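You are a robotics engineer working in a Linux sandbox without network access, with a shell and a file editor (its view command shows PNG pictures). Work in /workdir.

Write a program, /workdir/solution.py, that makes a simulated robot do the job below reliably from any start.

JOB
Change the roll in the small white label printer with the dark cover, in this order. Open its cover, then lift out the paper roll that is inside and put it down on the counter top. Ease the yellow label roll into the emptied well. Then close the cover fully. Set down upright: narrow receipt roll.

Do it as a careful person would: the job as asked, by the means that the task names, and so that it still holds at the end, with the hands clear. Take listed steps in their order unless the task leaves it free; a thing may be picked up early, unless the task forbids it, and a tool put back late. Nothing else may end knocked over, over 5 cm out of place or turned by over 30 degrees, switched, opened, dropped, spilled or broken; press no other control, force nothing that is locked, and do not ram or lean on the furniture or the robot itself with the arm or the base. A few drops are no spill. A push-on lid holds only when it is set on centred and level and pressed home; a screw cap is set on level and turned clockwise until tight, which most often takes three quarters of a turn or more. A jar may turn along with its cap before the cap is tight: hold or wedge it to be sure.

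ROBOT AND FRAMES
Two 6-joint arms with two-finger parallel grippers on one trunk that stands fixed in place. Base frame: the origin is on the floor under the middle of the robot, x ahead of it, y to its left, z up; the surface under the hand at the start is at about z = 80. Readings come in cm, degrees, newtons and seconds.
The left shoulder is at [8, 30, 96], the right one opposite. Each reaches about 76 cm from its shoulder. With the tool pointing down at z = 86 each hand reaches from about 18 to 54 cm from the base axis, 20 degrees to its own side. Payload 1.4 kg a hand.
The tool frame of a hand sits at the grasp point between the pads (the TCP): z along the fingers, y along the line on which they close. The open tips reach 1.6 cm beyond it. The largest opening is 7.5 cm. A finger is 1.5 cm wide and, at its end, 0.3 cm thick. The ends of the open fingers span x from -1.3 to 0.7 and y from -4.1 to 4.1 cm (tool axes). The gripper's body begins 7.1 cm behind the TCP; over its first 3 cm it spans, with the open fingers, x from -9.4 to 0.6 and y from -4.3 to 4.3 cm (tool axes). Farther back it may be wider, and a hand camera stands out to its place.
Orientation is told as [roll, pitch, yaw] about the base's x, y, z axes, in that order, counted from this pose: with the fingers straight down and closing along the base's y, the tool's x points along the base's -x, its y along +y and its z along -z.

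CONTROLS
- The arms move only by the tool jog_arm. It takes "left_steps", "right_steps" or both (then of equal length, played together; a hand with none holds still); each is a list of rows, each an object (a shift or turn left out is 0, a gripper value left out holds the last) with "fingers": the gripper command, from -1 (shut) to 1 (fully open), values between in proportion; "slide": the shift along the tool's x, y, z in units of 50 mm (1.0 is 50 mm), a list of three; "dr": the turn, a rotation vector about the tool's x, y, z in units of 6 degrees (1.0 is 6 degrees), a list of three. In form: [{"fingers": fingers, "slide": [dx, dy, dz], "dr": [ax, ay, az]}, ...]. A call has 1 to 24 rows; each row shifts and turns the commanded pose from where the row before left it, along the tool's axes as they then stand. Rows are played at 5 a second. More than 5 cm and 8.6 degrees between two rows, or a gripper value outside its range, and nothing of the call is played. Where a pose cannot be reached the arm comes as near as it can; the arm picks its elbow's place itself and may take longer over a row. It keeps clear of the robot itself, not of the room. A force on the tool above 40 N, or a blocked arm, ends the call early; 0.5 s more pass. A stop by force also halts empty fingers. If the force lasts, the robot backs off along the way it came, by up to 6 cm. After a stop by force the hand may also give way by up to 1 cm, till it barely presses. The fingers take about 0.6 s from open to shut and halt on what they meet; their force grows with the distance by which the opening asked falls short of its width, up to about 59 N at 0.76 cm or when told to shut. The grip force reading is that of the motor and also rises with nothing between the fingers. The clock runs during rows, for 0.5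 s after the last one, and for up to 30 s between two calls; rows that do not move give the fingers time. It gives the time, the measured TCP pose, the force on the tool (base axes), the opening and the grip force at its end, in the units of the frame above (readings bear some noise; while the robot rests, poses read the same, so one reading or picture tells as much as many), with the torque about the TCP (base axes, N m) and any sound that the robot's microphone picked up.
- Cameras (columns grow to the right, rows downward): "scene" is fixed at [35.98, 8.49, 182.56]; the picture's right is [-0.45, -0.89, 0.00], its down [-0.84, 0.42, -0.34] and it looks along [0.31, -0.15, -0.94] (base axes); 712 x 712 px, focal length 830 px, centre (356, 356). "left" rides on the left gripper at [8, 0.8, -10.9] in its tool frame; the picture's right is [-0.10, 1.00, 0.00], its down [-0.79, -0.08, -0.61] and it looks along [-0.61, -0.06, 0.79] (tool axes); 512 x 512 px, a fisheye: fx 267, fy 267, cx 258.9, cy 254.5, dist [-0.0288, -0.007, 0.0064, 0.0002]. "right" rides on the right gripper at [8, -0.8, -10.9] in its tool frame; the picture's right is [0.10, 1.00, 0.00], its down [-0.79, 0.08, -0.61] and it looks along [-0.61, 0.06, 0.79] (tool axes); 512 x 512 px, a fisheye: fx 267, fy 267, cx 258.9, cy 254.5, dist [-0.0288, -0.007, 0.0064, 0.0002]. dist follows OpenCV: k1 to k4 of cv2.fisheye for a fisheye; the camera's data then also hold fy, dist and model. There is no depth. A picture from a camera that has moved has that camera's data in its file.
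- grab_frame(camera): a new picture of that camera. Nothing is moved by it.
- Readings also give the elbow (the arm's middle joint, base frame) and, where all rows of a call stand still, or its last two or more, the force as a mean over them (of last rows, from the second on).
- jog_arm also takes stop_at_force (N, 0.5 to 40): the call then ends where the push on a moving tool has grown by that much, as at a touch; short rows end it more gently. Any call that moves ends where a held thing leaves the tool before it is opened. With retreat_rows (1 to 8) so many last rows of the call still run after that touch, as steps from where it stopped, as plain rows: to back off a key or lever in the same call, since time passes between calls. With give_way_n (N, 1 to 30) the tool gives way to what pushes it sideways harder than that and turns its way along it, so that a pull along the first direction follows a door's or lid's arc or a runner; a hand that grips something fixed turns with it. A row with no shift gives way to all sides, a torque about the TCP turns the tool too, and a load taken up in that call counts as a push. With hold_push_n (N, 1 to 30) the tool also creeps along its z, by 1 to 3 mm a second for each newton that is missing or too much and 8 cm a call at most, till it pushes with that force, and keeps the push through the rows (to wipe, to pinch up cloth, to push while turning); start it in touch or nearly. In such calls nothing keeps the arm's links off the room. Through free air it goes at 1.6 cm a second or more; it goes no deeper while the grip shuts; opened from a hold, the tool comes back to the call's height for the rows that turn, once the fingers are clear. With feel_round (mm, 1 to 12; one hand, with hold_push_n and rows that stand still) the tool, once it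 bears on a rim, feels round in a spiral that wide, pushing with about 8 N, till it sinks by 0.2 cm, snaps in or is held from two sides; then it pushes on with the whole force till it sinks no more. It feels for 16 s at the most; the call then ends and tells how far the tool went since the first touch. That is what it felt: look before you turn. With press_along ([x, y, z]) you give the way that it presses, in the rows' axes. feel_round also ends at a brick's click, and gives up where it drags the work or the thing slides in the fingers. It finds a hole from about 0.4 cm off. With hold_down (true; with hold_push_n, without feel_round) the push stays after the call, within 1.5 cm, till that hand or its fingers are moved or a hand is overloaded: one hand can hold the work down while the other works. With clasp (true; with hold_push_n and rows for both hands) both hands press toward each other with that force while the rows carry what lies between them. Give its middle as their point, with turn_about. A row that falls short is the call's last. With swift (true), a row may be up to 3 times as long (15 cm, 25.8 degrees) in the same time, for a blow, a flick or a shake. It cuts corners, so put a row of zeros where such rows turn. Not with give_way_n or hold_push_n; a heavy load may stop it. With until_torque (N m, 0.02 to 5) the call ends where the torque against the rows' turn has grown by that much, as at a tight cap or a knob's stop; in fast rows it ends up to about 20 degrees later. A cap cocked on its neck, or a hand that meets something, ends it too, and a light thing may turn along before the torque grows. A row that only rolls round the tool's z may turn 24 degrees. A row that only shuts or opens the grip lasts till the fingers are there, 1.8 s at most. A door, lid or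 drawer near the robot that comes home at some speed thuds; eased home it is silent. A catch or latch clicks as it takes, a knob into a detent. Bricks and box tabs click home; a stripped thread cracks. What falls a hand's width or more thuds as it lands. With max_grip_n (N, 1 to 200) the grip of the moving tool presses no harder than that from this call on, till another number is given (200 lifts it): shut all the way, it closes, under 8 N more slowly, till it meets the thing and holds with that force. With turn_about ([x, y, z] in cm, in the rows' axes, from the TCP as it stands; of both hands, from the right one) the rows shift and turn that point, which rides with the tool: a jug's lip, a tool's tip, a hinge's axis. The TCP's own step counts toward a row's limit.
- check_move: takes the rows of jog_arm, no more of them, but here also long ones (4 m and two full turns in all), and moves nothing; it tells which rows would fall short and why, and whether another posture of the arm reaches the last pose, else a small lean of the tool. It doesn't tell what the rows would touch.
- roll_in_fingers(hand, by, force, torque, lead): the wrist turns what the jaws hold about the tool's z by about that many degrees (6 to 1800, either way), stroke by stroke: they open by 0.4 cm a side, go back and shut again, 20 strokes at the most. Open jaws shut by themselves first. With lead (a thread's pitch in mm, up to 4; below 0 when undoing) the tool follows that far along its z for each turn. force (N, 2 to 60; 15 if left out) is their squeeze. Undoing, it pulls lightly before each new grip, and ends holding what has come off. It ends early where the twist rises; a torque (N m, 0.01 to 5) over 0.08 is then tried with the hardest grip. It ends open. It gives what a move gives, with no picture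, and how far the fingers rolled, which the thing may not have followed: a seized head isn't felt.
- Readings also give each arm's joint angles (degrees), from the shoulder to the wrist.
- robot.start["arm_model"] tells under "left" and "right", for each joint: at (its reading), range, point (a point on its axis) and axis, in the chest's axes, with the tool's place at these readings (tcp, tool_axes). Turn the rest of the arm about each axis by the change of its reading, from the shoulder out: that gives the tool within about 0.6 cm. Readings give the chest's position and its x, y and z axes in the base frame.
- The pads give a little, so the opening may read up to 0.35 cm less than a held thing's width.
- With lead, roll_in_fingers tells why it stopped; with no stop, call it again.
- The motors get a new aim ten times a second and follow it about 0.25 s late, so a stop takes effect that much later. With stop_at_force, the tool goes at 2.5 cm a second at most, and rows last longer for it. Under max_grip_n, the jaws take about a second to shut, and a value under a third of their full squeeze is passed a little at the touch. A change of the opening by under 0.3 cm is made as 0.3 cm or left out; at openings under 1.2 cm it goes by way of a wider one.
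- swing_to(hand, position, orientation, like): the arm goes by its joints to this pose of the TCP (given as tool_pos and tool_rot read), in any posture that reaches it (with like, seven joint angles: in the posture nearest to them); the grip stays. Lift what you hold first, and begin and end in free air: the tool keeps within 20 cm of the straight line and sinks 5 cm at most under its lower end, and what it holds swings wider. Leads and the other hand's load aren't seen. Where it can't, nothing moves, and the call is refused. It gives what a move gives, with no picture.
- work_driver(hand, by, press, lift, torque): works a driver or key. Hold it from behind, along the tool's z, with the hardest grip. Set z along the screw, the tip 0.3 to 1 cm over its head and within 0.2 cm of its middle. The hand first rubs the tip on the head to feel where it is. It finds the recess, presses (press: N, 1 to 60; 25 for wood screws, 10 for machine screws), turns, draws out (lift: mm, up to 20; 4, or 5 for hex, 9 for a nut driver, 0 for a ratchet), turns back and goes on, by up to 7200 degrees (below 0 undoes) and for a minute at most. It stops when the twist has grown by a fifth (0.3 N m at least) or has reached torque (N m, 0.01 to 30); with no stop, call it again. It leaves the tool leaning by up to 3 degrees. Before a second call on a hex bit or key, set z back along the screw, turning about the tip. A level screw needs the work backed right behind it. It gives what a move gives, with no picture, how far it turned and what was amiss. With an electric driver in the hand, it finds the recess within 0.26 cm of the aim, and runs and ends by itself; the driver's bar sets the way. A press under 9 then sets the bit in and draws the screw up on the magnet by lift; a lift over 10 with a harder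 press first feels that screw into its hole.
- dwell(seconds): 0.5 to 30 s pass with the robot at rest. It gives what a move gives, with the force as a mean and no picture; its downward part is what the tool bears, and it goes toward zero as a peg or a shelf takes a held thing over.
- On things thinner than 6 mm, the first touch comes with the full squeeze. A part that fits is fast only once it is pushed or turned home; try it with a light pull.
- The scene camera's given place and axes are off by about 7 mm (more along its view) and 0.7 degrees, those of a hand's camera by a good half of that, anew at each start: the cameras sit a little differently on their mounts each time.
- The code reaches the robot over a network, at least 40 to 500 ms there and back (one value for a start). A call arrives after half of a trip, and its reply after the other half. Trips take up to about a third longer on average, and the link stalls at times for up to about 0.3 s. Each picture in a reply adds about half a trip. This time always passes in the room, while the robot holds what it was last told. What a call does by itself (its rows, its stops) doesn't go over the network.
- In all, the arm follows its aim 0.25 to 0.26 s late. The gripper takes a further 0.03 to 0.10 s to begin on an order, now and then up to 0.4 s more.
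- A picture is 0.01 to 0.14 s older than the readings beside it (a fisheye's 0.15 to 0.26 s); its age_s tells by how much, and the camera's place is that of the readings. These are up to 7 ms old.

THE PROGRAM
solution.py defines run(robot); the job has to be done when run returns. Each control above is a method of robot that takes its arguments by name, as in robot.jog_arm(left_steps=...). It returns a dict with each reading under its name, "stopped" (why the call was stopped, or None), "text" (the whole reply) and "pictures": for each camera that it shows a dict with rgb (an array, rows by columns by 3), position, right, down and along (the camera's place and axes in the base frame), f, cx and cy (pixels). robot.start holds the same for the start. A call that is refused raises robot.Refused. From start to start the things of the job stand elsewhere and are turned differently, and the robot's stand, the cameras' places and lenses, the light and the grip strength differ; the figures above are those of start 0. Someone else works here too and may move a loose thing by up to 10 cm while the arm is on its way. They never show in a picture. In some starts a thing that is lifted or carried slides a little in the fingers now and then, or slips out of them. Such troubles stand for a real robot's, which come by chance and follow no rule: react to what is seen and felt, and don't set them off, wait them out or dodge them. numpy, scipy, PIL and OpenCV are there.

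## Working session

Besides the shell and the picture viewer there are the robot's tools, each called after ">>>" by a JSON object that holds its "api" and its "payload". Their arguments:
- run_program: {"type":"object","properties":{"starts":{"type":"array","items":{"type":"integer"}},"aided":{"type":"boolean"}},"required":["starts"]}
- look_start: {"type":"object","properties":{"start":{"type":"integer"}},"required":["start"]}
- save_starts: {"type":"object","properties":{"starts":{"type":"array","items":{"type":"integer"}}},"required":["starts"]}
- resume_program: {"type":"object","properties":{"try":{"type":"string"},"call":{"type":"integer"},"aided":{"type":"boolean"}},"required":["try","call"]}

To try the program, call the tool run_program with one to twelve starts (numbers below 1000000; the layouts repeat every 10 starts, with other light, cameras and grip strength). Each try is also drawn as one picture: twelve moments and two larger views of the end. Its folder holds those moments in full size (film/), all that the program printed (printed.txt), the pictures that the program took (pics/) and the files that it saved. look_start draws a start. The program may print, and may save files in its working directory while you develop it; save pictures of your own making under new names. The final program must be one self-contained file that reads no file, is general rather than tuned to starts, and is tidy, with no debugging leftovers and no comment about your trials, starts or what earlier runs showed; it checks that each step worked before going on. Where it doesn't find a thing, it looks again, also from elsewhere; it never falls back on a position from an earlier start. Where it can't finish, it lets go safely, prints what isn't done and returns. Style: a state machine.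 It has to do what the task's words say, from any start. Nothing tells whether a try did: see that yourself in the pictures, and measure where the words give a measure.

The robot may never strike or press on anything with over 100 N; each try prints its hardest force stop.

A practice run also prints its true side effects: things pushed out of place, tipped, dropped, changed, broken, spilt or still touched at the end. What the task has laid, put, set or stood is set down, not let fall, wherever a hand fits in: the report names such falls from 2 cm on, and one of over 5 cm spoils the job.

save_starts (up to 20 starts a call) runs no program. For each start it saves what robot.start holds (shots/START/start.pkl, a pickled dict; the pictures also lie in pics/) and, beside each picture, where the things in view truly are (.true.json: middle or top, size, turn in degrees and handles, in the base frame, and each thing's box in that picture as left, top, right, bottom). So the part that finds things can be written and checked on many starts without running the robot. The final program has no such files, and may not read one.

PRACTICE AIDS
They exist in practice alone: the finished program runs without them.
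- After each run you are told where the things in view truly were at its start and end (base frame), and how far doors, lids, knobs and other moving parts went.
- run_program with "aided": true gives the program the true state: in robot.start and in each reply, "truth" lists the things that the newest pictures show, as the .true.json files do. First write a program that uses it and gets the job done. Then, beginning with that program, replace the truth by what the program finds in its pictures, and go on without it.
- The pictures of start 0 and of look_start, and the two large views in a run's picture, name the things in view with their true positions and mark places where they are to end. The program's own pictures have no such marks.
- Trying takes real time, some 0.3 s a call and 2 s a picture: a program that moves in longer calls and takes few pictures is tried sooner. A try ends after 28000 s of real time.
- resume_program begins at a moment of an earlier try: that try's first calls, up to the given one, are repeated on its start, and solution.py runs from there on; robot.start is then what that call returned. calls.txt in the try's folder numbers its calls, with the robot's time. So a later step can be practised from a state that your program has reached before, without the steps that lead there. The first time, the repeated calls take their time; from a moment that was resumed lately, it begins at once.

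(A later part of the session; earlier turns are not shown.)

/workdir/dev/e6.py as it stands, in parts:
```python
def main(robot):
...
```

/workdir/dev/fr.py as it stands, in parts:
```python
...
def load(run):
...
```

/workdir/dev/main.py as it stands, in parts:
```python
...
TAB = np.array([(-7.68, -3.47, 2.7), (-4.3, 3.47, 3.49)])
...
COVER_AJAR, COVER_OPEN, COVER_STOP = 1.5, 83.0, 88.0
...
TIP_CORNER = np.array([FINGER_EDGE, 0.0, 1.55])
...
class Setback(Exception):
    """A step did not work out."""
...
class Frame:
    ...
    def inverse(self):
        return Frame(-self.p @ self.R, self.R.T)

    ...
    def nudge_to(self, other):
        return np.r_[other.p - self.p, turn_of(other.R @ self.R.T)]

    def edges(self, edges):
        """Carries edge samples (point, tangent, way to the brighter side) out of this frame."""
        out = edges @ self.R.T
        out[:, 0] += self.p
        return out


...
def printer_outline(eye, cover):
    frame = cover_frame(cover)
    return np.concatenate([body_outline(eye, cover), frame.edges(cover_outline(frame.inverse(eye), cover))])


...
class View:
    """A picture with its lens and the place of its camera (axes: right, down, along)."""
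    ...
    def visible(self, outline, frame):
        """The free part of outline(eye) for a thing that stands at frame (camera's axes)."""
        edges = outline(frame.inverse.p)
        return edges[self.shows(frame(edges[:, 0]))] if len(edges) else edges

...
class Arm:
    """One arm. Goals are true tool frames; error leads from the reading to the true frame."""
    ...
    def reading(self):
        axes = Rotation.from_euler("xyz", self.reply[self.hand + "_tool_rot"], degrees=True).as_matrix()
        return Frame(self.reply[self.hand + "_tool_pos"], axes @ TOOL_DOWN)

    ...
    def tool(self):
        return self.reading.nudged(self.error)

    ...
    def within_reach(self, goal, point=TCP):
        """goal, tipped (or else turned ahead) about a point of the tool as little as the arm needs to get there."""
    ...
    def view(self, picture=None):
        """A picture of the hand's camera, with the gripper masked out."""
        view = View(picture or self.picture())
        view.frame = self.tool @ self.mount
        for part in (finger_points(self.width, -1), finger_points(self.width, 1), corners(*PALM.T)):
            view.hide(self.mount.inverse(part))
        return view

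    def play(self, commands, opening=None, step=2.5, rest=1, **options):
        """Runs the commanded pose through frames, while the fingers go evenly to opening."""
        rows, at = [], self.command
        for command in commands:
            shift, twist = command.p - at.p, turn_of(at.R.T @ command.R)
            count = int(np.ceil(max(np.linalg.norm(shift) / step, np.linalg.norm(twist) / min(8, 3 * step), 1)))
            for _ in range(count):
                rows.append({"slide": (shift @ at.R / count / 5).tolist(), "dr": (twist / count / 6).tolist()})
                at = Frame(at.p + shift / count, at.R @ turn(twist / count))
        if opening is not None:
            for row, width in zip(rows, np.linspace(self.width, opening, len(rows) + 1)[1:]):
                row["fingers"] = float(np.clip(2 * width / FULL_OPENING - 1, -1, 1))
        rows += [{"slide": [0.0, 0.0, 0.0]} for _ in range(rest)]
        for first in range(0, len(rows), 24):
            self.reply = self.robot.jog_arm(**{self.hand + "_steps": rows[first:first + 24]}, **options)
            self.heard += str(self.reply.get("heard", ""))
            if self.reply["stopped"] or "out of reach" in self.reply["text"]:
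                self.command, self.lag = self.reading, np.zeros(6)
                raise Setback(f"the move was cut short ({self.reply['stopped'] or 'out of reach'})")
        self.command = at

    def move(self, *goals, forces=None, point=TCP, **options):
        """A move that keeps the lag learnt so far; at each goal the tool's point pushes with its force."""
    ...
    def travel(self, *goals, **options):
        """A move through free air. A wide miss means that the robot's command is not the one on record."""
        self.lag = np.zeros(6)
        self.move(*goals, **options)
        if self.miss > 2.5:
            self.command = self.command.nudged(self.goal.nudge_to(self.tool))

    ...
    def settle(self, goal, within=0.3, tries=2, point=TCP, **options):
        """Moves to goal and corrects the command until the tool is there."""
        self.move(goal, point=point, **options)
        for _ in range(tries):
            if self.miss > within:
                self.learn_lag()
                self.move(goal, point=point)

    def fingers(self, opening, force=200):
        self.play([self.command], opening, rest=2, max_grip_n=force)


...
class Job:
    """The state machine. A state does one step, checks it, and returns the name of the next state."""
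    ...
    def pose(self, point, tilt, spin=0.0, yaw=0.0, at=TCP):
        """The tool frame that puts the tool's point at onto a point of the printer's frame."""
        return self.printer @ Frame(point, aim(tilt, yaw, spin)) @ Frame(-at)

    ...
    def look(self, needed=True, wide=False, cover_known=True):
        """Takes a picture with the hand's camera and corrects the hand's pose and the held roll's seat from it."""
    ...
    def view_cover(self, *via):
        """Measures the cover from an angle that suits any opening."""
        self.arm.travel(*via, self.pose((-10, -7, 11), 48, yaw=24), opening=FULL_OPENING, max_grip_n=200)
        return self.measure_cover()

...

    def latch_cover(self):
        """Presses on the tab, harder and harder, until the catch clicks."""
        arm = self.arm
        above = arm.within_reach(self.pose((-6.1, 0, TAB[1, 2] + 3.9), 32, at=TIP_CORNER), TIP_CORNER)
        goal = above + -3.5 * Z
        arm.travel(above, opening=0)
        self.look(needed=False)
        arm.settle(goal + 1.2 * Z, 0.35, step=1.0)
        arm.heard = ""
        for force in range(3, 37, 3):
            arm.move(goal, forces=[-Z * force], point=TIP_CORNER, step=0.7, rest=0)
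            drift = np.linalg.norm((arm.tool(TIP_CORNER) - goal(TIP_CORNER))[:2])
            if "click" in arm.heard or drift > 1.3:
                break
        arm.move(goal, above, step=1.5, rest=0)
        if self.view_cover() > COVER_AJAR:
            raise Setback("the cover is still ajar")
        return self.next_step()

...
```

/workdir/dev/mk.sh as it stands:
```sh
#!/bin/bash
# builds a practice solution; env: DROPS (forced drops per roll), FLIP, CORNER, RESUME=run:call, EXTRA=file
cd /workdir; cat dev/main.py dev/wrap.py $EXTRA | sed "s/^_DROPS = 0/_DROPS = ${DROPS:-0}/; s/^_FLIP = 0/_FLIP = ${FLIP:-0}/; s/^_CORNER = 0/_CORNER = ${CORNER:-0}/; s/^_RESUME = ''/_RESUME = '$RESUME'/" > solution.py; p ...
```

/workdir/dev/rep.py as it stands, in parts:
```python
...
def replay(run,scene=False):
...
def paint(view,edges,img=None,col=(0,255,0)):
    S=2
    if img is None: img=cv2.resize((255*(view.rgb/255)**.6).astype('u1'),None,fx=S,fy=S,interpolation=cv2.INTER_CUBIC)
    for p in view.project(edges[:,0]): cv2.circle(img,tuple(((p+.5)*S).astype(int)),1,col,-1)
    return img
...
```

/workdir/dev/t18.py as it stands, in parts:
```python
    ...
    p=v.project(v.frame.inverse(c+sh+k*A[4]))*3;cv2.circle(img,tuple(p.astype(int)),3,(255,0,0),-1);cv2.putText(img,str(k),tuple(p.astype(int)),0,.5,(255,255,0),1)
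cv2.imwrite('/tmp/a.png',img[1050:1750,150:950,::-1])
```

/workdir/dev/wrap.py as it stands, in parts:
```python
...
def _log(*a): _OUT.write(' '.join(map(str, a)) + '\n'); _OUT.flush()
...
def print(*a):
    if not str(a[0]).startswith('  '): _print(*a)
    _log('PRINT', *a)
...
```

>>> {"api": "resume_program", "payload": {"try": "023_start32", "call": 112, "aided": true}}

```text
start 32: the program ran to its end; ended at 222 s after 23 calls; force stops 0; side effects: none; picture: runs/027_start32/film.png
truly, at the start (base frame, cm): label printer lid middle [70.6, -10.6, 92.2], turned to -0.0 degrees (shut 0.0, open 79.0); narrow receipt roll middle [72.0, -10.6, 88.2], turned 90.0 degrees; sales counter top top [64.5, 30.0, 80.0], turned -90.0 degrees; yellow label roll middle [42.8, -16.3, 82.2], turned -121.0 degrees; bundle of void invoices middle [43.5, 42.0, 80.3], turned -90.0 degrees; fresh ribbon cassette middle [40.5, -54.0, 81.4], turned -90.0 degrees; label printer print key middle [65.8, -21.4, 91.7], slid to -0.0 (shut 0.0, open 0.4); label printer middle [72.0, -15.0, 85.5], turned -90.0 degrees; sales counter third upper drawer middle [47.9, -3.5, 61.9], slid to 0.0 (shut 0.0, open 28.5); label printer power switch middle [77.5, -22.9, 91.5], turned to -7.0 degrees (shut -7.0, open 7.0); receipt printer lid middle [76.1, 16.9, 90.2], turned to -0.0 degrees (shut 0.0, open 79.0); wad of banknotes middle [42.5, 68.0, 80.5], turned -90.0 degrees; receipt printer print key middle [72.3, 7.1, 89.7], slid to -0.0 (shut 0.0, open 0.4); uv note checker power switch middle [79.7, 33.0, 94.5], turned to -7.0 degrees (shut -7.0, open 7.0); dot matrix invoice printer lid middle [75.8, -47.8, 95.0], turned to -0.0 degrees (shut 0.0, open 79.0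); banknote counter start key middle [69.3, 57.6, 95.7], slid to -0.0 (shut 0.0, open 0.4)
truly, at the end (base frame, cm): label printer lid middle [70.6, -10.5, 92.2], turned to -0.0 degrees (shut 0.0, open 79.0); narrow receipt roll middle [51.9, 1.6, 82.2], turned 106.0 degrees; sales counter top top [64.5, 30.0, 80.0], turned -90.0 degrees; yellow label roll middle [72.0, -10.4, 88.2], turned -147.0 degrees; bundle of void invoices middle [43.5, 42.0, 80.3], turned -90.0 degrees; receipt printer print key middle [72.3, 7.1, 89.7], slid to -0.0 (shut 0.0, open 0.4); label printer print key middle [65.8, -21.4, 91.8], slid to -0.0 (shut 0.0, open 0.4); label printer middle [72.0, -15.0, 85.5], turned -90.0 degrees; receipt printer lid middle [76.1, 16.9, 90.2], turned to -0.0 degrees (shut 0.0, open 79.0); receipt printer middle [77.5, 13.0, 84.5], turned -90.0 degrees; receipt printer power switch middle [82.0, 5.6, 89.5], turned to -7.0 degrees (shut -7.0, open 7.0); label printer power switch middle [77.5, -22.9, 91.5], turned to -7.0 degrees (shut -7.0, open 7.0); sales counter third upper drawer middle [47.9, -3.5, 61.9], slid to 0.0 (shut 0.0, open 28.5); wad of banknotes middle [42.5, 68.0, 80.5], turned -90.0 degrees; uv note checker power switch middle [79.7, 33.0, 94.5], turned to -7.0 degrees (shut -7.0, open 7.0); banknote counter start key middle [69.3, 57.6, 95.7], slid to -0.0 (shut 0.0, open 0.4)
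truly, parts that move: label printer lid turns from 0 (shut) to 79 (open) degrees: -0 at the start, -0 to 2.5 on the way, -0 at the end; label printer print key slides from 0 (shut) to 4 (open) mm: -0 at the start, -0 to -0 on the way, -0 at the end; sales counter third upper drawer slides from 0 (shut) to 285 (open) mm: 0 at the start, 0 to 0 on the way, 0 at the end; label printer power switch turns from -7 (shut) to 7 (open) degrees: -7 at the start, -7 to -7 on the way, -7 at the end; receipt printer lid turns from 0 (shut) to 79 (open) degrees: -0 at the start, -0 to -0 on the way, -0 at the end; receipt printer print key slides from 0 (shut) to 4 (open) mm: -0 at the start, -0 to -0 on the way, -0 at the end; uv note checker power switch turns from -7 (shut) to 7 (open) degrees: -7 at the start, -7 to -7 on the way, -7 at the end; dot matrix invoice printer lid turns from 0 (shut) to 79 (open) degrees: -0 at the start, -0 to -0 on the way, -0 at the end
latch_cover: the move was cut short (stopped in row 14 (right hand): the arm was blocked (hand on something outside); the commanded pose is now the measured one)
The roll is changed and the cover is shut.
```

```bash
cd /workdir && grep "^force\|END" runs/027_start32/out.txt | cut -c1-170
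```

```text
force 0 18 [-5.6 0.0 4.1] [-0.3 -0.2 -0.0] 
force 0 22 [-5.5 0.0 4.1] [-1.1 -0.5 -0.5] click
END P[72.0,-15.0,85.5]/0.0 W[51.9,1.6,82.2]/0 Y[72.0,-10.4,88.2]/0 lid -0.0 cpu 8 calls 135
```

```bash
cd /workdir && cat > dev/x_latch.py <<'E'

def _latch(self):
    arm = self.arm
    above = arm.within_reach(self.pose((-5.8, 0, TAB[1, 2] + 3.9), 32, at=TIP_CORNER), TIP_CORNER)
    goal = above + -3.5 * Z
    arm.travel(above, opening=0)
    self.look(needed=False)
    back = self.printer.R[:, 0]
    for bias, force in [(0.15, 14), (0.15, 17), (0.15, 20), (0.15, 23), (0.15, 26), (0.3, 17), (0.3, 20), (0.3, 23), (0.3, 26), (0.0, 20), (0.0, 24)]:
      try:
        arm.settle(goal + 1.0 * Z, 0.35, step=1.0)
        arm.heard = ""
        arm.move(goal, forces=[-Z * 3], point=TIP_CORNER, step=0.7, rest=0)
        a = self.printer.inverse(arm.tool(TIP_CORNER))
        arm.move(goal, goal, goal, goal, forces=np.outer([force, force, force, 3], bias * back - Z), point=TIP_CORNER, step=2.5, rest=0)
        _log('force', bias, force, a, self.printer.inverse(arm.tool(TIP_CORNER)) - a, arm.heard, len(self.robot.calls[-1][1]['right_steps']))
      except Setback as e: _log('force', bias, force, e, len(self.robot.calls[-1][1]['right_steps']))
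    arm.move(goal, above, step=1.5, rest=0)
    self.view_cover()
    return "finished"
Job.latch_cover = _latch
E
CORNER=1 RESUME=023_start32:112 EXTRA=dev/x_latch.py dev/mk.sh
```

```text
(no output)
```

>>> {"api": "resume_program", "payload": {"try": "023_start32", "call": 112, "aided": true}}

```text
start 32: the program ran to its end; ended at 279 s after 50 calls; force stops 0; side effects: none; picture: runs/028_start32/film.png
truly, at the start (base frame, cm): label printer lid middle [70.6, -10.6, 92.2], turned to -0.0 degrees (shut 0.0, open 79.0); narrow receipt roll middle [72.0, -10.6, 88.2], turned 90.0 degrees; sales counter top top [64.5, 30.0, 80.0], turned -90.0 degrees; yellow label roll middle [42.8, -16.3, 82.2], turned -121.0 degrees; bundle of void invoices middle [43.5, 42.0, 80.3], turned -90.0 degrees; fresh ribbon cassette middle [40.5, -54.0, 81.4], turned -90.0 degrees; label printer print key middle [65.8, -21.4, 91.7], slid to -0.0 (shut 0.0, open 0.4); label printer middle [72.0, -15.0, 85.5], turned -90.0 degrees; sales counter third upper drawer middle [47.9, -3.5, 61.9], slid to 0.0 (shut 0.0, open 28.5); label printer power switch middle [77.5, -22.9, 91.5], turned to -7.0 degrees (shut -7.0, open 7.0); receipt printer lid middle [76.1, 16.9, 90.2], turned to -0.0 degrees (shut 0.0, open 79.0); wad of banknotes middle [42.5, 68.0, 80.5], turned -90.0 degrees; receipt printer print key middle [72.3, 7.1, 89.7], slid to -0.0 (shut 0.0, open 0.4); uv note checker power switch middle [79.7, 33.0, 94.5], turned to -7.0 degrees (shut -7.0, open 7.0); dot matrix invoice printer lid middle [75.8, -47.8, 95.0], turned to -0.0 degrees (shut 0.0, open 79.0); banknote counter start key middle [69.3, 57.6, 95.7], slid to -0.0 (shut 0.0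, open 0.4)
truly, at the end (base frame, cm): label printer lid middle [70.6, -10.5, 92.2], turned to -0.0 degrees (shut 0.0, open 79.0); narrow receipt roll middle [51.9, 1.6, 82.2], turned 106.0 degrees; sales counter top top [64.5, 30.0, 80.0], turned -90.0 degrees; yellow label roll middle [72.0, -10.5, 88.2], turned -147.0 degrees; label printer print key middle [65.8, -21.4, 91.8], slid to -0.0 (shut 0.0, open 0.4); bundle of void invoices middle [43.5, 42.0, 80.3], turned -90.0 degrees; label printer power switch middle [77.5, -22.9, 91.5], turned to -7.0 degrees (shut -7.0, open 7.0); label printer middle [72.0, -15.0, 85.5], turned -90.0 degrees; receipt printer print key middle [72.3, 7.1, 89.7], slid to -0.0 (shut 0.0, open 0.4); receipt printer power switch middle [82.0, 5.6, 89.5], turned to -7.0 degrees (shut -7.0, open 7.0); label printer cord middle [89.6, -21.3, 83.7]; dot matrix invoice printer lid middle [75.8, -47.8, 95.0], turned to -0.0 degrees (shut 0.0, open 79.0); label printer plug middle [97.6, -21.0, 93.0], turned -90.0 degrees; receipt printer middle [77.5, 13.0, 84.5], turned -90.0 degrees; receipt printer lid middle [76.1, 16.9, 90.2], turned to -0.0 degrees (shut 0.0, open 79.0); wad of banknotes middle [42.5, 68.0, 80.5], turned -90.0 degrees
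truly, parts that move: label printer lid turns from 0 (shut) to 79 (open) degrees: -0 at the start, -0 to 2.5 on the way, -0 at the end; label printer print key slides from 0 (shut) to 4 (open) mm: -0 at the start, -0 to -0 on the way, -0 at the end; sales counter third upper drawer slides from 0 (shut) to 285 (open) mm: 0 at the start, 0 to 0 on the way, 0 at the end; label printer power switch turns from -7 (shut) to 7 (open) degrees: -7 at the start, -7 to -7 on the way, -7 at the end; receipt printer lid turns from 0 (shut) to 79 (open) degrees: -0 at the start, -0 to -0 on the way, -0 at the end; receipt printer print key slides from 0 (shut) to 4 (open) mm: -0 at the start, -0 to -0 on the way, -0 at the end; uv note checker power switch turns from -7 (shut) to 7 (open) degrees: -7 at the start, -7 to -7 on the way, -7 at the end; dot matrix invoice printer lid turns from 0 (shut) to 79 (open) degrees: -0 at the start, -0 to -0 on the way, -0 at the end
Not done: close the cover
```

```bash
cd /workdir && grep "^force\|END" runs/028_start32/out.txt | cut -c1-170
```

```text
force 0.15 14 [-6.3 -0.1 3.1] [0.0 -0.3 -0.1]  10
force 0.15 17 [-5.9 -0.0 3.0] [-0.3 -0.3 -0.1]  12
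force 0.15 20 [-6.0 -0.0 3.0] [-0.1 -0.3 -0.1]  14
force 0.15 23 [-6.1 -0.1 3.0] [-0.4 -0.4 -0.6] click 16
force 0.15 26 [-6.1 -0.0 2.5] [-0.4 -0.4 -0.1]  18
force 0.3 17 [-6.4 -0.1 2.6] [0.4 -0.1 -0.0]  12
force 0.3 20 [-6.1 -0.0 2.6] [0.0 -0.4 -0.1]  14
force 0.3 23 [-6.3 -0.1 2.6] [-0.0 -0.4 -0.1]  16
force 0.3 26 [-6.3 -0.1 2.6] [0.0 -0.3 -0.1]  18
force 0.0 20 [-6.2 -0.1 2.6] [-0.4 -0.0 -0.1]  16
force 0.0 24 [-6.4 -0.0 2.6] [-0.5 -0.1 -0.1]  18
END P[72.0,-15.0,85.5]/0.0 W[51.9,1.6,82.2]/0 Y[72.0,-10.5,88.2]/0 lid -0.0 cpu 7 calls 162
```

```bash
cd /workdir && for r in 027 028; do sed -n '/== draw_cover/,/^force/p' runs/${r}_start32/out.txt | tail -9 | cut -c1-170; done; tail -5 runs/028_start32/out.txt | cut -c1-170; ls runs/028_start32/pics
```

```text
  track 112 True 0.94/171 [0.7 -0.3 -0.8 0.2 3.0 -1.1]
  cover 2.9 0.52/29 P[72.0,-15.0,85.5]/0.0 W[51.9,1.6,82.2]/0 Y[72.0,-10.4,88.2]/0 lid 2.5
    mv 113 tcp [-6.4 -0.1 9.0] tilt 50 miss [0.0 0.1 -0.0] dev [0.1 -0.1 0.5] lag [0.0 0.0 0.0] w 0.0 F [9 3 3] 
  track 114 True 0.92/175 [0.8 -0.7 -0.8 -0.2 2.4 -1.0]
    mv 115 tcp [-6.1 -0.1 6.0] tilt 50 miss [-0.2 0.1 0.4] dev [0.2 -0.3 -0.9] lag [0.0 0.0 0.0] w 0.0 F [12  4  2] 
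    mv 116 tcp [-6.3 -0.1 6.1] tilt 50 miss [-0.1 0.1 0.3] dev [0.2 -0.3 -1.1] lag [-0.2 0.1 0.3] w 0.0 F [ 4  1 -1] 
    mv 117 tcp [-6.3 -0.0 5.6] tilt 50 miss [-0.0 -0.0 -0.2] dev [1.2 0.1 2.1] lag [-0.2 0.1 0.3] w 0.0 F [8 3 5] 
    mv 118 tcp [-6.6 -0.2 5.6] tilt 50 miss [0.2 0.2 -0.2] dev [1.1 0.1 2.6] lag [-0.2 0.1 0.3] w 0.0 F [9 3 6] 
force 0 18 [-5.6 0.0 4.1] [-0.3 -0.2 -0.0] 
  track 112 True 0.94/171 [0.7 -0.3 -0.8 0.2 3.0 -1.1]
  cover 2.9 0.52/29 P[72.0,-15.0,85.5]/0.0 W[51.9,1.6,82.2]/0 Y[72.0,-10.4,88.2]/0 lid 2.5
    mv 113 tcp [-6.6 -0.1 8.9] tilt 48 miss [0.1 0.1 0.0] dev [0.0 -0.1 0.5] lag [0.0 0.0 0.0] w 0.0 F [-13  -6  -4] 
  track 114 True 0.92/189 [0.3 -0.9 -1.9 -0.7 4.0 -1.0]
    mv 115 tcp [-6.4 -0.2 5.9] tilt 47 miss [-0.1 0.2 0.5] dev [0.1 -0.4 -1.0] lag [0.0 0.0 0.0] w 0.0 F [1 0 0] 
    mv 116 tcp [-6.4 0.0 6.2] tilt 48 miss [-0.1 -0.1 0.3] dev [0.1 -0.2 -1.2] lag [-0.1 0.1 0.4] w 0.0 F [7 2 1] 
    mv 117 tcp [-6.9 -0.1 4.7] tilt 46 miss [0.5 0.1 0.8] dev [0.6 0.0 1.1] lag [-0.1 0.1 0.4] w 0.0 F [9 4 3] 
    mv 118 tcp [-6.9 -0.3 4.5] tilt 46 miss [0.4 0.3 0.9] dev [0.5 -0.1 1.3] lag [-0.1 0.1 0.4] w 0.0 F [-13  -6  -3] 
force 0.15 14 [-6.3 -0.1 3.1] [0.0 -0.3 -0.1]  10
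    mv 161 tcp [-9.9 -7.1 10.7] tilt 47 miss [-0.1 0.1 0.3] dev [0.4 0.0 -0.4] lag [0.0 0.0 0.0] w 7.5 F [8 1 2] 
  track 162 True 1.00/156 [0.7 -0.3 -0.9 0.2 3.0 -1.1]
  cover 0.3 0.51/29 P[72.0,-15.0,85.5]/0.0 W[51.9,1.6,82.2]/0 Y[72.0,-10.5,88.2]/0 lid -0.0
PRINT Not done: close the cover
END P[72.0,-15.0,85.5]/0.0 W[51.9,1.6,82.2]/0 Y[72.0,-10.5,88.2]/0 lid -0.0 cpu 7 calls 162
141_right.json
141_right.png
143_right.json
143_right.png
199_right.json
199_right.png
```

```bash
cd /workdir/dev && cat > t17.py <<'E'
from rep import *
imgs=[]
for run in ('027_start32','028_start32'):
    for i,j,pic,T,ok in replay(run):
        if i==114:
            v=j.arm.view(); seen=v.frame.inverse@j.printer
            print(run,ok,j.arm.error,pic.get('age_s'),j.cover)
            imgs.append(paint(v,seen.edges(v.visible(lambda e:printer_outline(e,j.cover),seen))))
            break
cv2.imwrite('/tmp/a.png',np.hstack(imgs)[...,::-1])
E
python3 t17.py
```

```text
027_start32 True [ 0.8 -0.7 -0.9 -0.4  2.3 -1. ] 0.183 2.5
028_start32 True [ 0.4 -0.8 -2.  -1.   4.1 -1.2] 0.197 2.5
```

View /tmp/a.png

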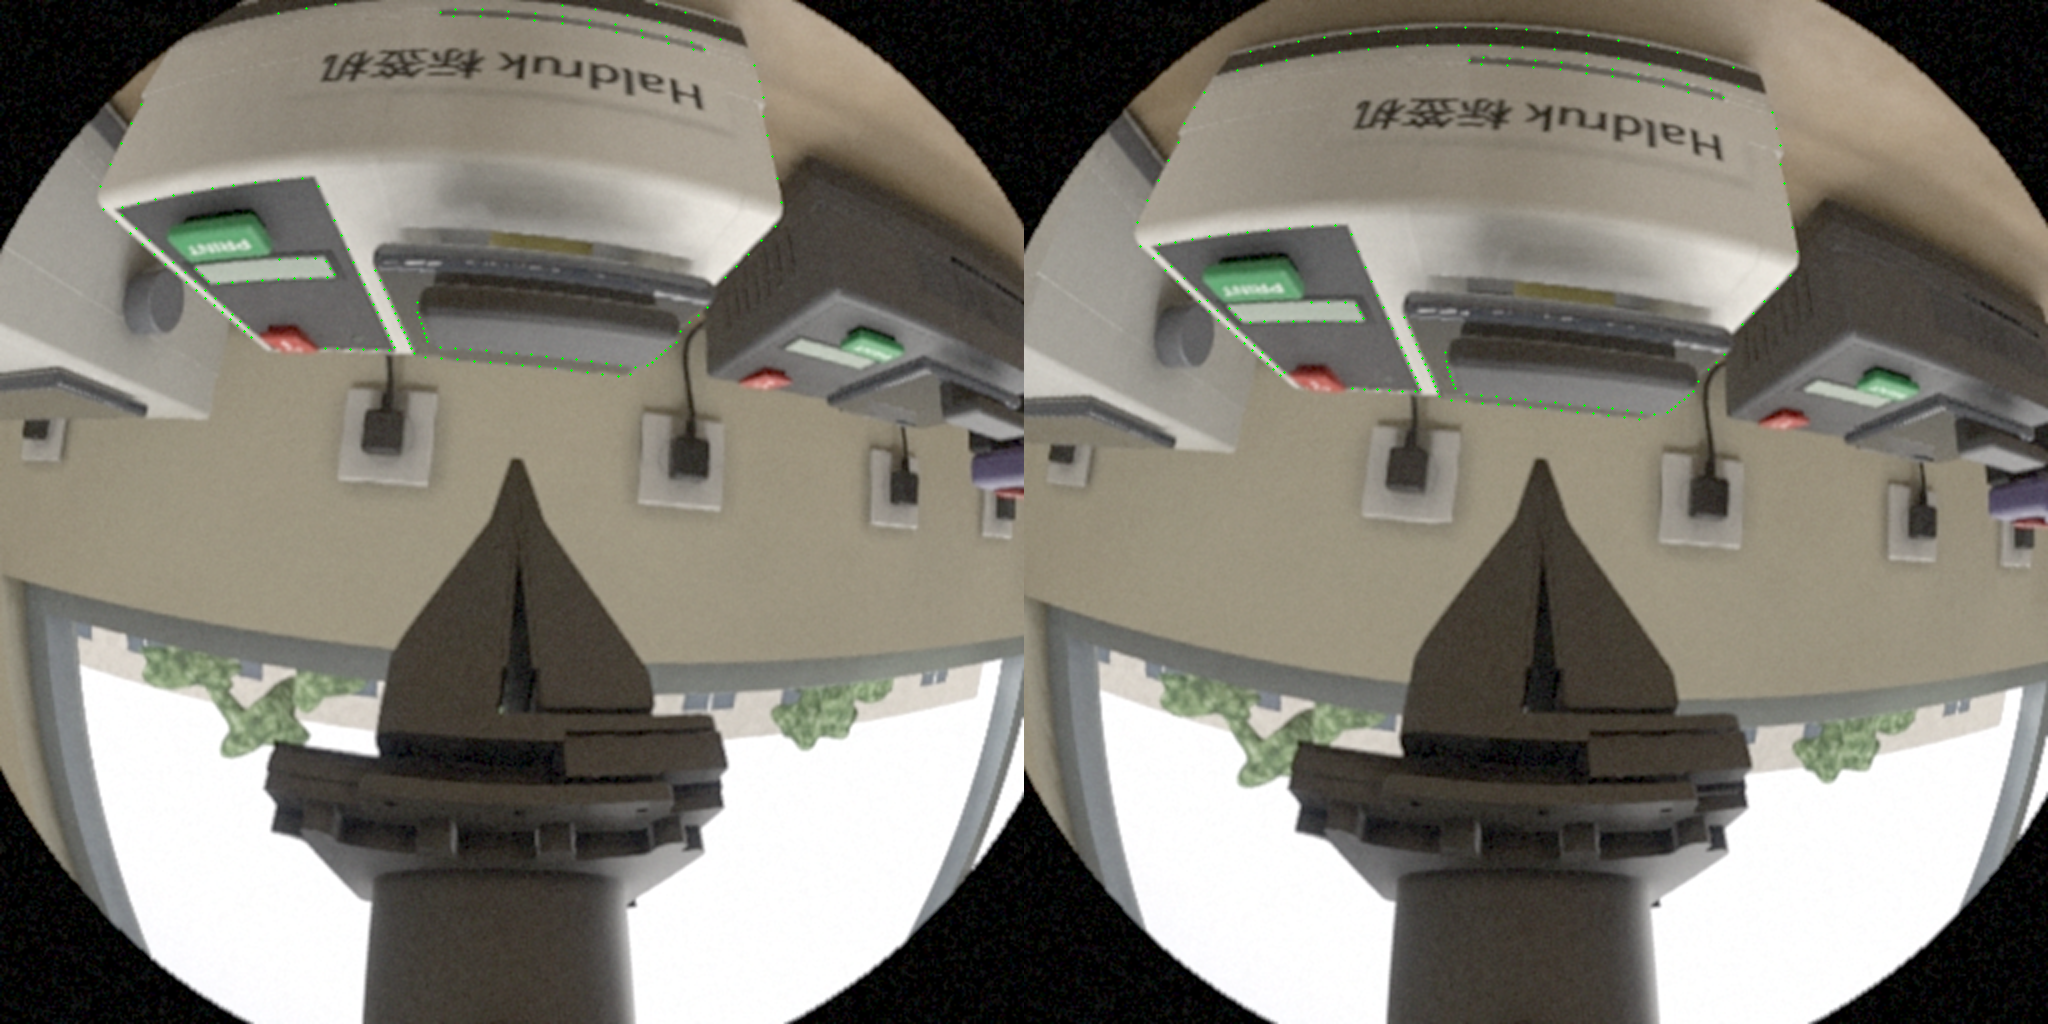

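```bash
cd /workdir/dev && cat > t18.py <<'E'
from rep import *
for run in sorted(glob.glob('../runs/02[2-8]_*')):
    try: st,calls=pickle.load(open(run+'/rec.pkl','rb'))
    except Exception: continue
    a=Arm(type('R',(),{'start':st}),'right'); m=a.reading.inverse@View(st['pictures']['right']).frame; out=[]
    for i,(n,k,r) in enumerate(calls):
        if n=='jog_arm': a.reply=r
        elif n=='grab_frame' and k['camera']=='right':
            t=View(r['pictures']['right']).frame@m.inverse
            d=a.reading.nudge_to(t); out.append((i+1,np.linalg.norm(d[:3]),np.linalg.norm(d[3:]))); keys=list(r)
    o=np.array(out); print(run[8:],len(o),'median %.2f'%np.median(o[:,1]),' '.join('%d:%.1f/%.1f'%tuple(x) for x in o if x[1]>0.25))
print(keys)
E
python3 t18.py
```

```text
022_start20 27 median 0.08 
022_start21 37 median 0.08 
022_start22 28 median 0.11 
022_start24 28 median 0.10 16:0.3/0.1 118:0.3/0.6
023_start12 29 median 0.09 
023_start23 27 median 0.08 
023_start29 27 median 0.09 
023_start32 49 median 0.08 114:0.4/0.6 159:0.3/0.5 175:0.3/0.4 204:0.3/0.5
025_start32 27 median 0.10 114:0.5/0.7
026_start32 29 median 0.09 
027_start32 29 median 0.10 
028_start32 27 median 0.10 114:0.3/0.4
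['stopped', 'text', 'taken', 'truth', 'pictures']
```

```bash
cd /workdir && cat > dev/x_latch.py <<'E'

def _latch(self):
    arm = self.arm
    above = arm.within_reach(self.pose((-5.8, 0, TAB[1, 2] + 3.9), 32, at=TIP_CORNER), TIP_CORNER)
    def watch(n=7):
        o = [(arm.reply['clock'], arm.tool.p[2] - arm.goal.p[2])]
        for _ in range(n):
            arm.reply = self.robot.dwell(seconds=0.5); o.append((arm.reply['clock'], arm.tool.p[2] - arm.goal.p[2]))
        _log('watch', ' '.join('%.1f:%.2f' % (t - o[0][0], z) for t, z in o))
    arm.travel(above, opening=0); watch()
    arm.move(above + -2.0 * Z, step=1.0); watch()
    arm.move(above + 1.0 * Z, step=1.0); watch()
    arm.move(above + -2.0 * Z, step=0.4); watch()
    arm.move(above + 3 * Z + 4 * X, step=2.5); watch()
    arm.move(above + -0.5 * Z + 4 * X, step=1.0); watch()
    arm.move(above + 0.5 * Z + 4 * X, step=1.0); watch()
    arm.move(above + -0.5 * Z + 4 * X, step=0.3); watch()
    return "finished"
Job.latch_cover = _latch
E
CORNER=1 RESUME=023_start32:112 EXTRA=dev/x_latch.py dev/mk.sh
```

```text
(no output)
```

>>> {"api": "resume_program", "payload": {"try": "023_start32", "call": 112}}

```text
start 32: the program ran to its end; ended at 263 s after 64 calls; force stops 0; side effects: none; picture: runs/029_start32/film.png
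truly, at the start (base frame, cm): label printer lid middle [70.6, -10.6, 92.2], turned to -0.0 degrees (shut 0.0, open 79.0); narrow receipt roll middle [72.0, -10.6, 88.2], turned 90.0 degrees; sales counter top top [64.5, 30.0, 80.0], turned -90.0 degrees; yellow label roll middle [42.8, -16.3, 82.2], turned -121.0 degrees; bundle of void invoices middle [43.5, 42.0, 80.3], turned -90.0 degrees; fresh ribbon cassette middle [40.5, -54.0, 81.4], turned -90.0 degrees; label printer print key middle [65.8, -21.4, 91.7], slid to -0.0 (shut 0.0, open 0.4); label printer middle [72.0, -15.0, 85.5], turned -90.0 degrees; sales counter third upper drawer middle [47.9, -3.5, 61.9], slid to 0.0 (shut 0.0, open 28.5); label printer power switch middle [77.5, -22.9, 91.5], turned to -7.0 degrees (shut -7.0, open 7.0); receipt printer lid middle [76.1, 16.9, 90.2], turned to -0.0 degrees (shut 0.0, open 79.0); wad of banknotes middle [42.5, 68.0, 80.5], turned -90.0 degrees; receipt printer print key middle [72.3, 7.1, 89.7], slid to -0.0 (shut 0.0, open 0.4); uv note checker power switch middle [79.7, 33.0, 94.5], turned to -7.0 degrees (shut -7.0, open 7.0); dot matrix invoice printer lid middle [75.8, -47.8, 95.0], turned to -0.0 degrees (shut 0.0, open 79.0); banknote counter start key middle [69.3, 57.6, 95.7], slid to -0.0 (shut 0.0, open 0.4)
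truly, at the end (base frame, cm): label printer lid middle [70.6, -10.5, 92.5], turned to 2.5 degrees (shut 0.0, open 79.0); narrow receipt roll middle [51.9, 1.6, 82.2], turned 106.0 degrees; sales counter top top [64.5, 30.0, 80.0], turned -90.0 degrees; yellow label roll middle [72.0, -10.4, 88.2], turned -147.0 degrees; label printer print key middle [65.8, -21.4, 91.8], slid to -0.0 (shut 0.0, open 0.4); bundle of void invoices middle [43.5, 42.0, 80.3], turned -90.0 degrees; label printer middle [72.0, -15.0, 85.5], turned -90.0 degrees; label printer power switch middle [77.5, -22.9, 91.5], turned to -7.0 degrees (shut -7.0, open 7.0); receipt printer print key middle [72.3, 7.1, 89.7], slid to -0.0 (shut 0.0, open 0.4); receipt printer power switch middle [82.0, 5.6, 89.5], turned to -7.0 degrees (shut -7.0, open 7.0); label printer cord middle [89.6, -21.3, 83.7]; receipt printer middle [77.5, 13.0, 84.5], turned -90.0 degrees; receipt printer lid middle [76.1, 16.9, 90.2], turned to -0.0 degrees (shut 0.0, open 79.0); label printer plug middle [97.6, -21.0, 93.0], turned -90.0 degrees; receipt printer plug middle [97.6, 6.0, 93.0], turned -90.0 degrees; receipt printer cord middle [93.0, 6.4, 82.8]
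truly, parts that move: label printer lid turns from 0 (shut) to 79 (open) degrees: -0 at the start, -0 to 2.5 on the way, 2.5 at the end; label printer print key slides from 0 (shut) to 4 (open) mm: -0 at the start, -0 to -0 on the way, -0 at the end; sales counter third upper drawer slides from 0 (shut) to 285 (open) mm: 0 at the start, 0 to 0 on the way, 0 at the end; label printer power switch turns from -7 (shut) to 7 (open) degrees: -7 at the start, -7 to -7 on the way, -7 at the end; receipt printer lid turns from 0 (shut) to 79 (open) degrees: -0 at the start, -0 to -0 on the way, -0 at the end; receipt printer print key slides from 0 (shut) to 4 (open) mm: -0 at the start, -0 to -0 on the way, -0 at the end; uv note checker power switch turns from -7 (shut) to 7 (open) degrees: -7 at the start, -7 to -7 on the way, -7 at the end; dot matrix invoice printer lid turns from 0 (shut) to 79 (open) degrees: -0 at the start, -0 to -0 on the way, -0 at the end
Not done: close the cover
```

```bash
cd /workdir && grep "^watch\|END" runs/029_start32/out.txt | cut -c1-170
```

```text
watch 0.0:-0.40 1.1:0.01 2.3:0.02 3.5:0.02 4.6:0.03 5.8:0.03 7.0:0.04 8.1:0.04
watch 0.0:-0.82 1.2:-0.82 2.3:-0.82 3.5:-0.82 4.7:-0.82 5.8:-0.81 7.0:-0.81 8.2:-0.80
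watch 0.0:0.56 1.2:0.58 2.4:0.59 3.5:0.60 4.7:0.60 5.9:0.64 7.0:0.64 8.2:0.64
watch 0.0:-0.37 1.2:-0.37 2.3:-0.38 3.5:-0.39 4.7:-0.39 5.8:-0.40 7.0:-0.41 8.2:-0.41
watch 0.0:0.28 1.1:0.30 2.3:0.31 3.5:0.32 4.6:0.32 5.8:0.33 7.0:0.36 8.1:0.36
watch 0.0:0.15 1.1:0.16 2.3:0.16 3.4:0.16 4.6:0.16 5.8:0.16 7.0:0.16 8.1:0.16
watch 0.0:-0.54 1.1:-0.54 2.3:-0.53 3.5:-0.53 4.6:-0.53 5.8:-0.52 7.0:-0.52 8.1:-0.52
watch 0.0:0.02 1.2:0.04 2.4:0.05 3.5:0.05 4.7:0.06 5.9:0.06 7.0:0.07 8.2:0.07
END P[72.0,-15.0,85.5]/0.0 W[51.9,1.6,82.2]/0 Y[72.0,-10.4,88.2]/0 lid 2.5 cpu 7 calls 176
```

```bash
cd /workdir && python3 - <<'E'
s=open('dev/main.py').read()
old=s[s.index('    def latch_cover(self):'):s.index('        if self.view_cover() > COVER_AJAR:')]
new='''    def latch_cover(self):
        """Presses on the tab, a little harder with each stroke, until the catch clicks."""
        arm = self.arm
        above = arm.within_reach(self.pose((-6.0, 0, TAB[1, 2] + 3.9), 32, at=TIP_CORNER), TIP_CORNER)
        goal, push = above + -3.5 * Z, 0.25 * self.printer.R[:, 0] - Z
        arm.travel(above, opening=0)
        self.look(needed=False)
        arm.heard = ""
        for force in range(8, 30, 3):
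            arm.settle(goal + 1.0 * Z, 0.5, 1, step=0.6)
            arm.move(goal, forces=[3 * push], point=TIP_CORNER, step=0.7)
            if np.linalg.norm(arm.tool(TIP_CORNER) - goal(TIP_CORNER)) > 1.6:
                raise Setback("the fingertips are not on the tab")
            arm.move(*[goal] * 4, forces=np.outer((force, force, force, 3), push), point=TIP_CORNER, rest=False)
            if "click" in arm.heard:
                break
        arm.move(goal, above, step=1.5, rest=False)
'''
s=s.replace(old,new)
s=s.replace('rest=0)','rest=False)')
s=s.replace('''step=2.5, rest=1, **options):
        """Runs the commanded pose through frames, while the fingers go evenly to opening."""''','''step=2.5, rest=True, **options):
        """Runs the commanded pose through frames, while the fingers go evenly to opening.

        step is the length of a row. The faster the move, the longer the arm is given to come to rest."""''')
s=s.replace('''        rows += [{"slide": [0.0, 0.0, 0.0]} for _ in range(rest)]
''','''        if rest:
            rows += [{"slide": [0.0, 0.0, 0.0]} for _ in range(int(np.ceil(1.5 * step)))]
''')
s=s.replace("self.play([self.command], opening, rest=2, max_grip_n=force)","self.play([self.command], opening, step=1.0, max_grip_n=force)")
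open('dev/main.py','w').write(s)
E
grep -n "rest=" dev/main.py; dev/mk.sh
```

```text
684:    def play(self, commands, opening=None, step=2.5, rest=True, **options):
1026:        arm.move(on_top(beyond / 2, 2.5), step=1.0, rest=False)
1059:            arm.travel(self.aloft(self.grasp(roll, axes), arm.tool.p[2] - self.printer.p[2]), rest=False)
1126:        arm.move(tip(-6.3, 1.3), opening=1.4, rest=False)
1211:        arm.move(resting + 3.5 * Z, opening=6.2, step=0.8, rest=False)
1253:            arm.move(*[goal] * 4, forces=np.outer((force, force, force, 3), push), point=TIP_CORNER, rest=False)
1256:        arm.move(goal, above, step=1.5, rest=False)
```

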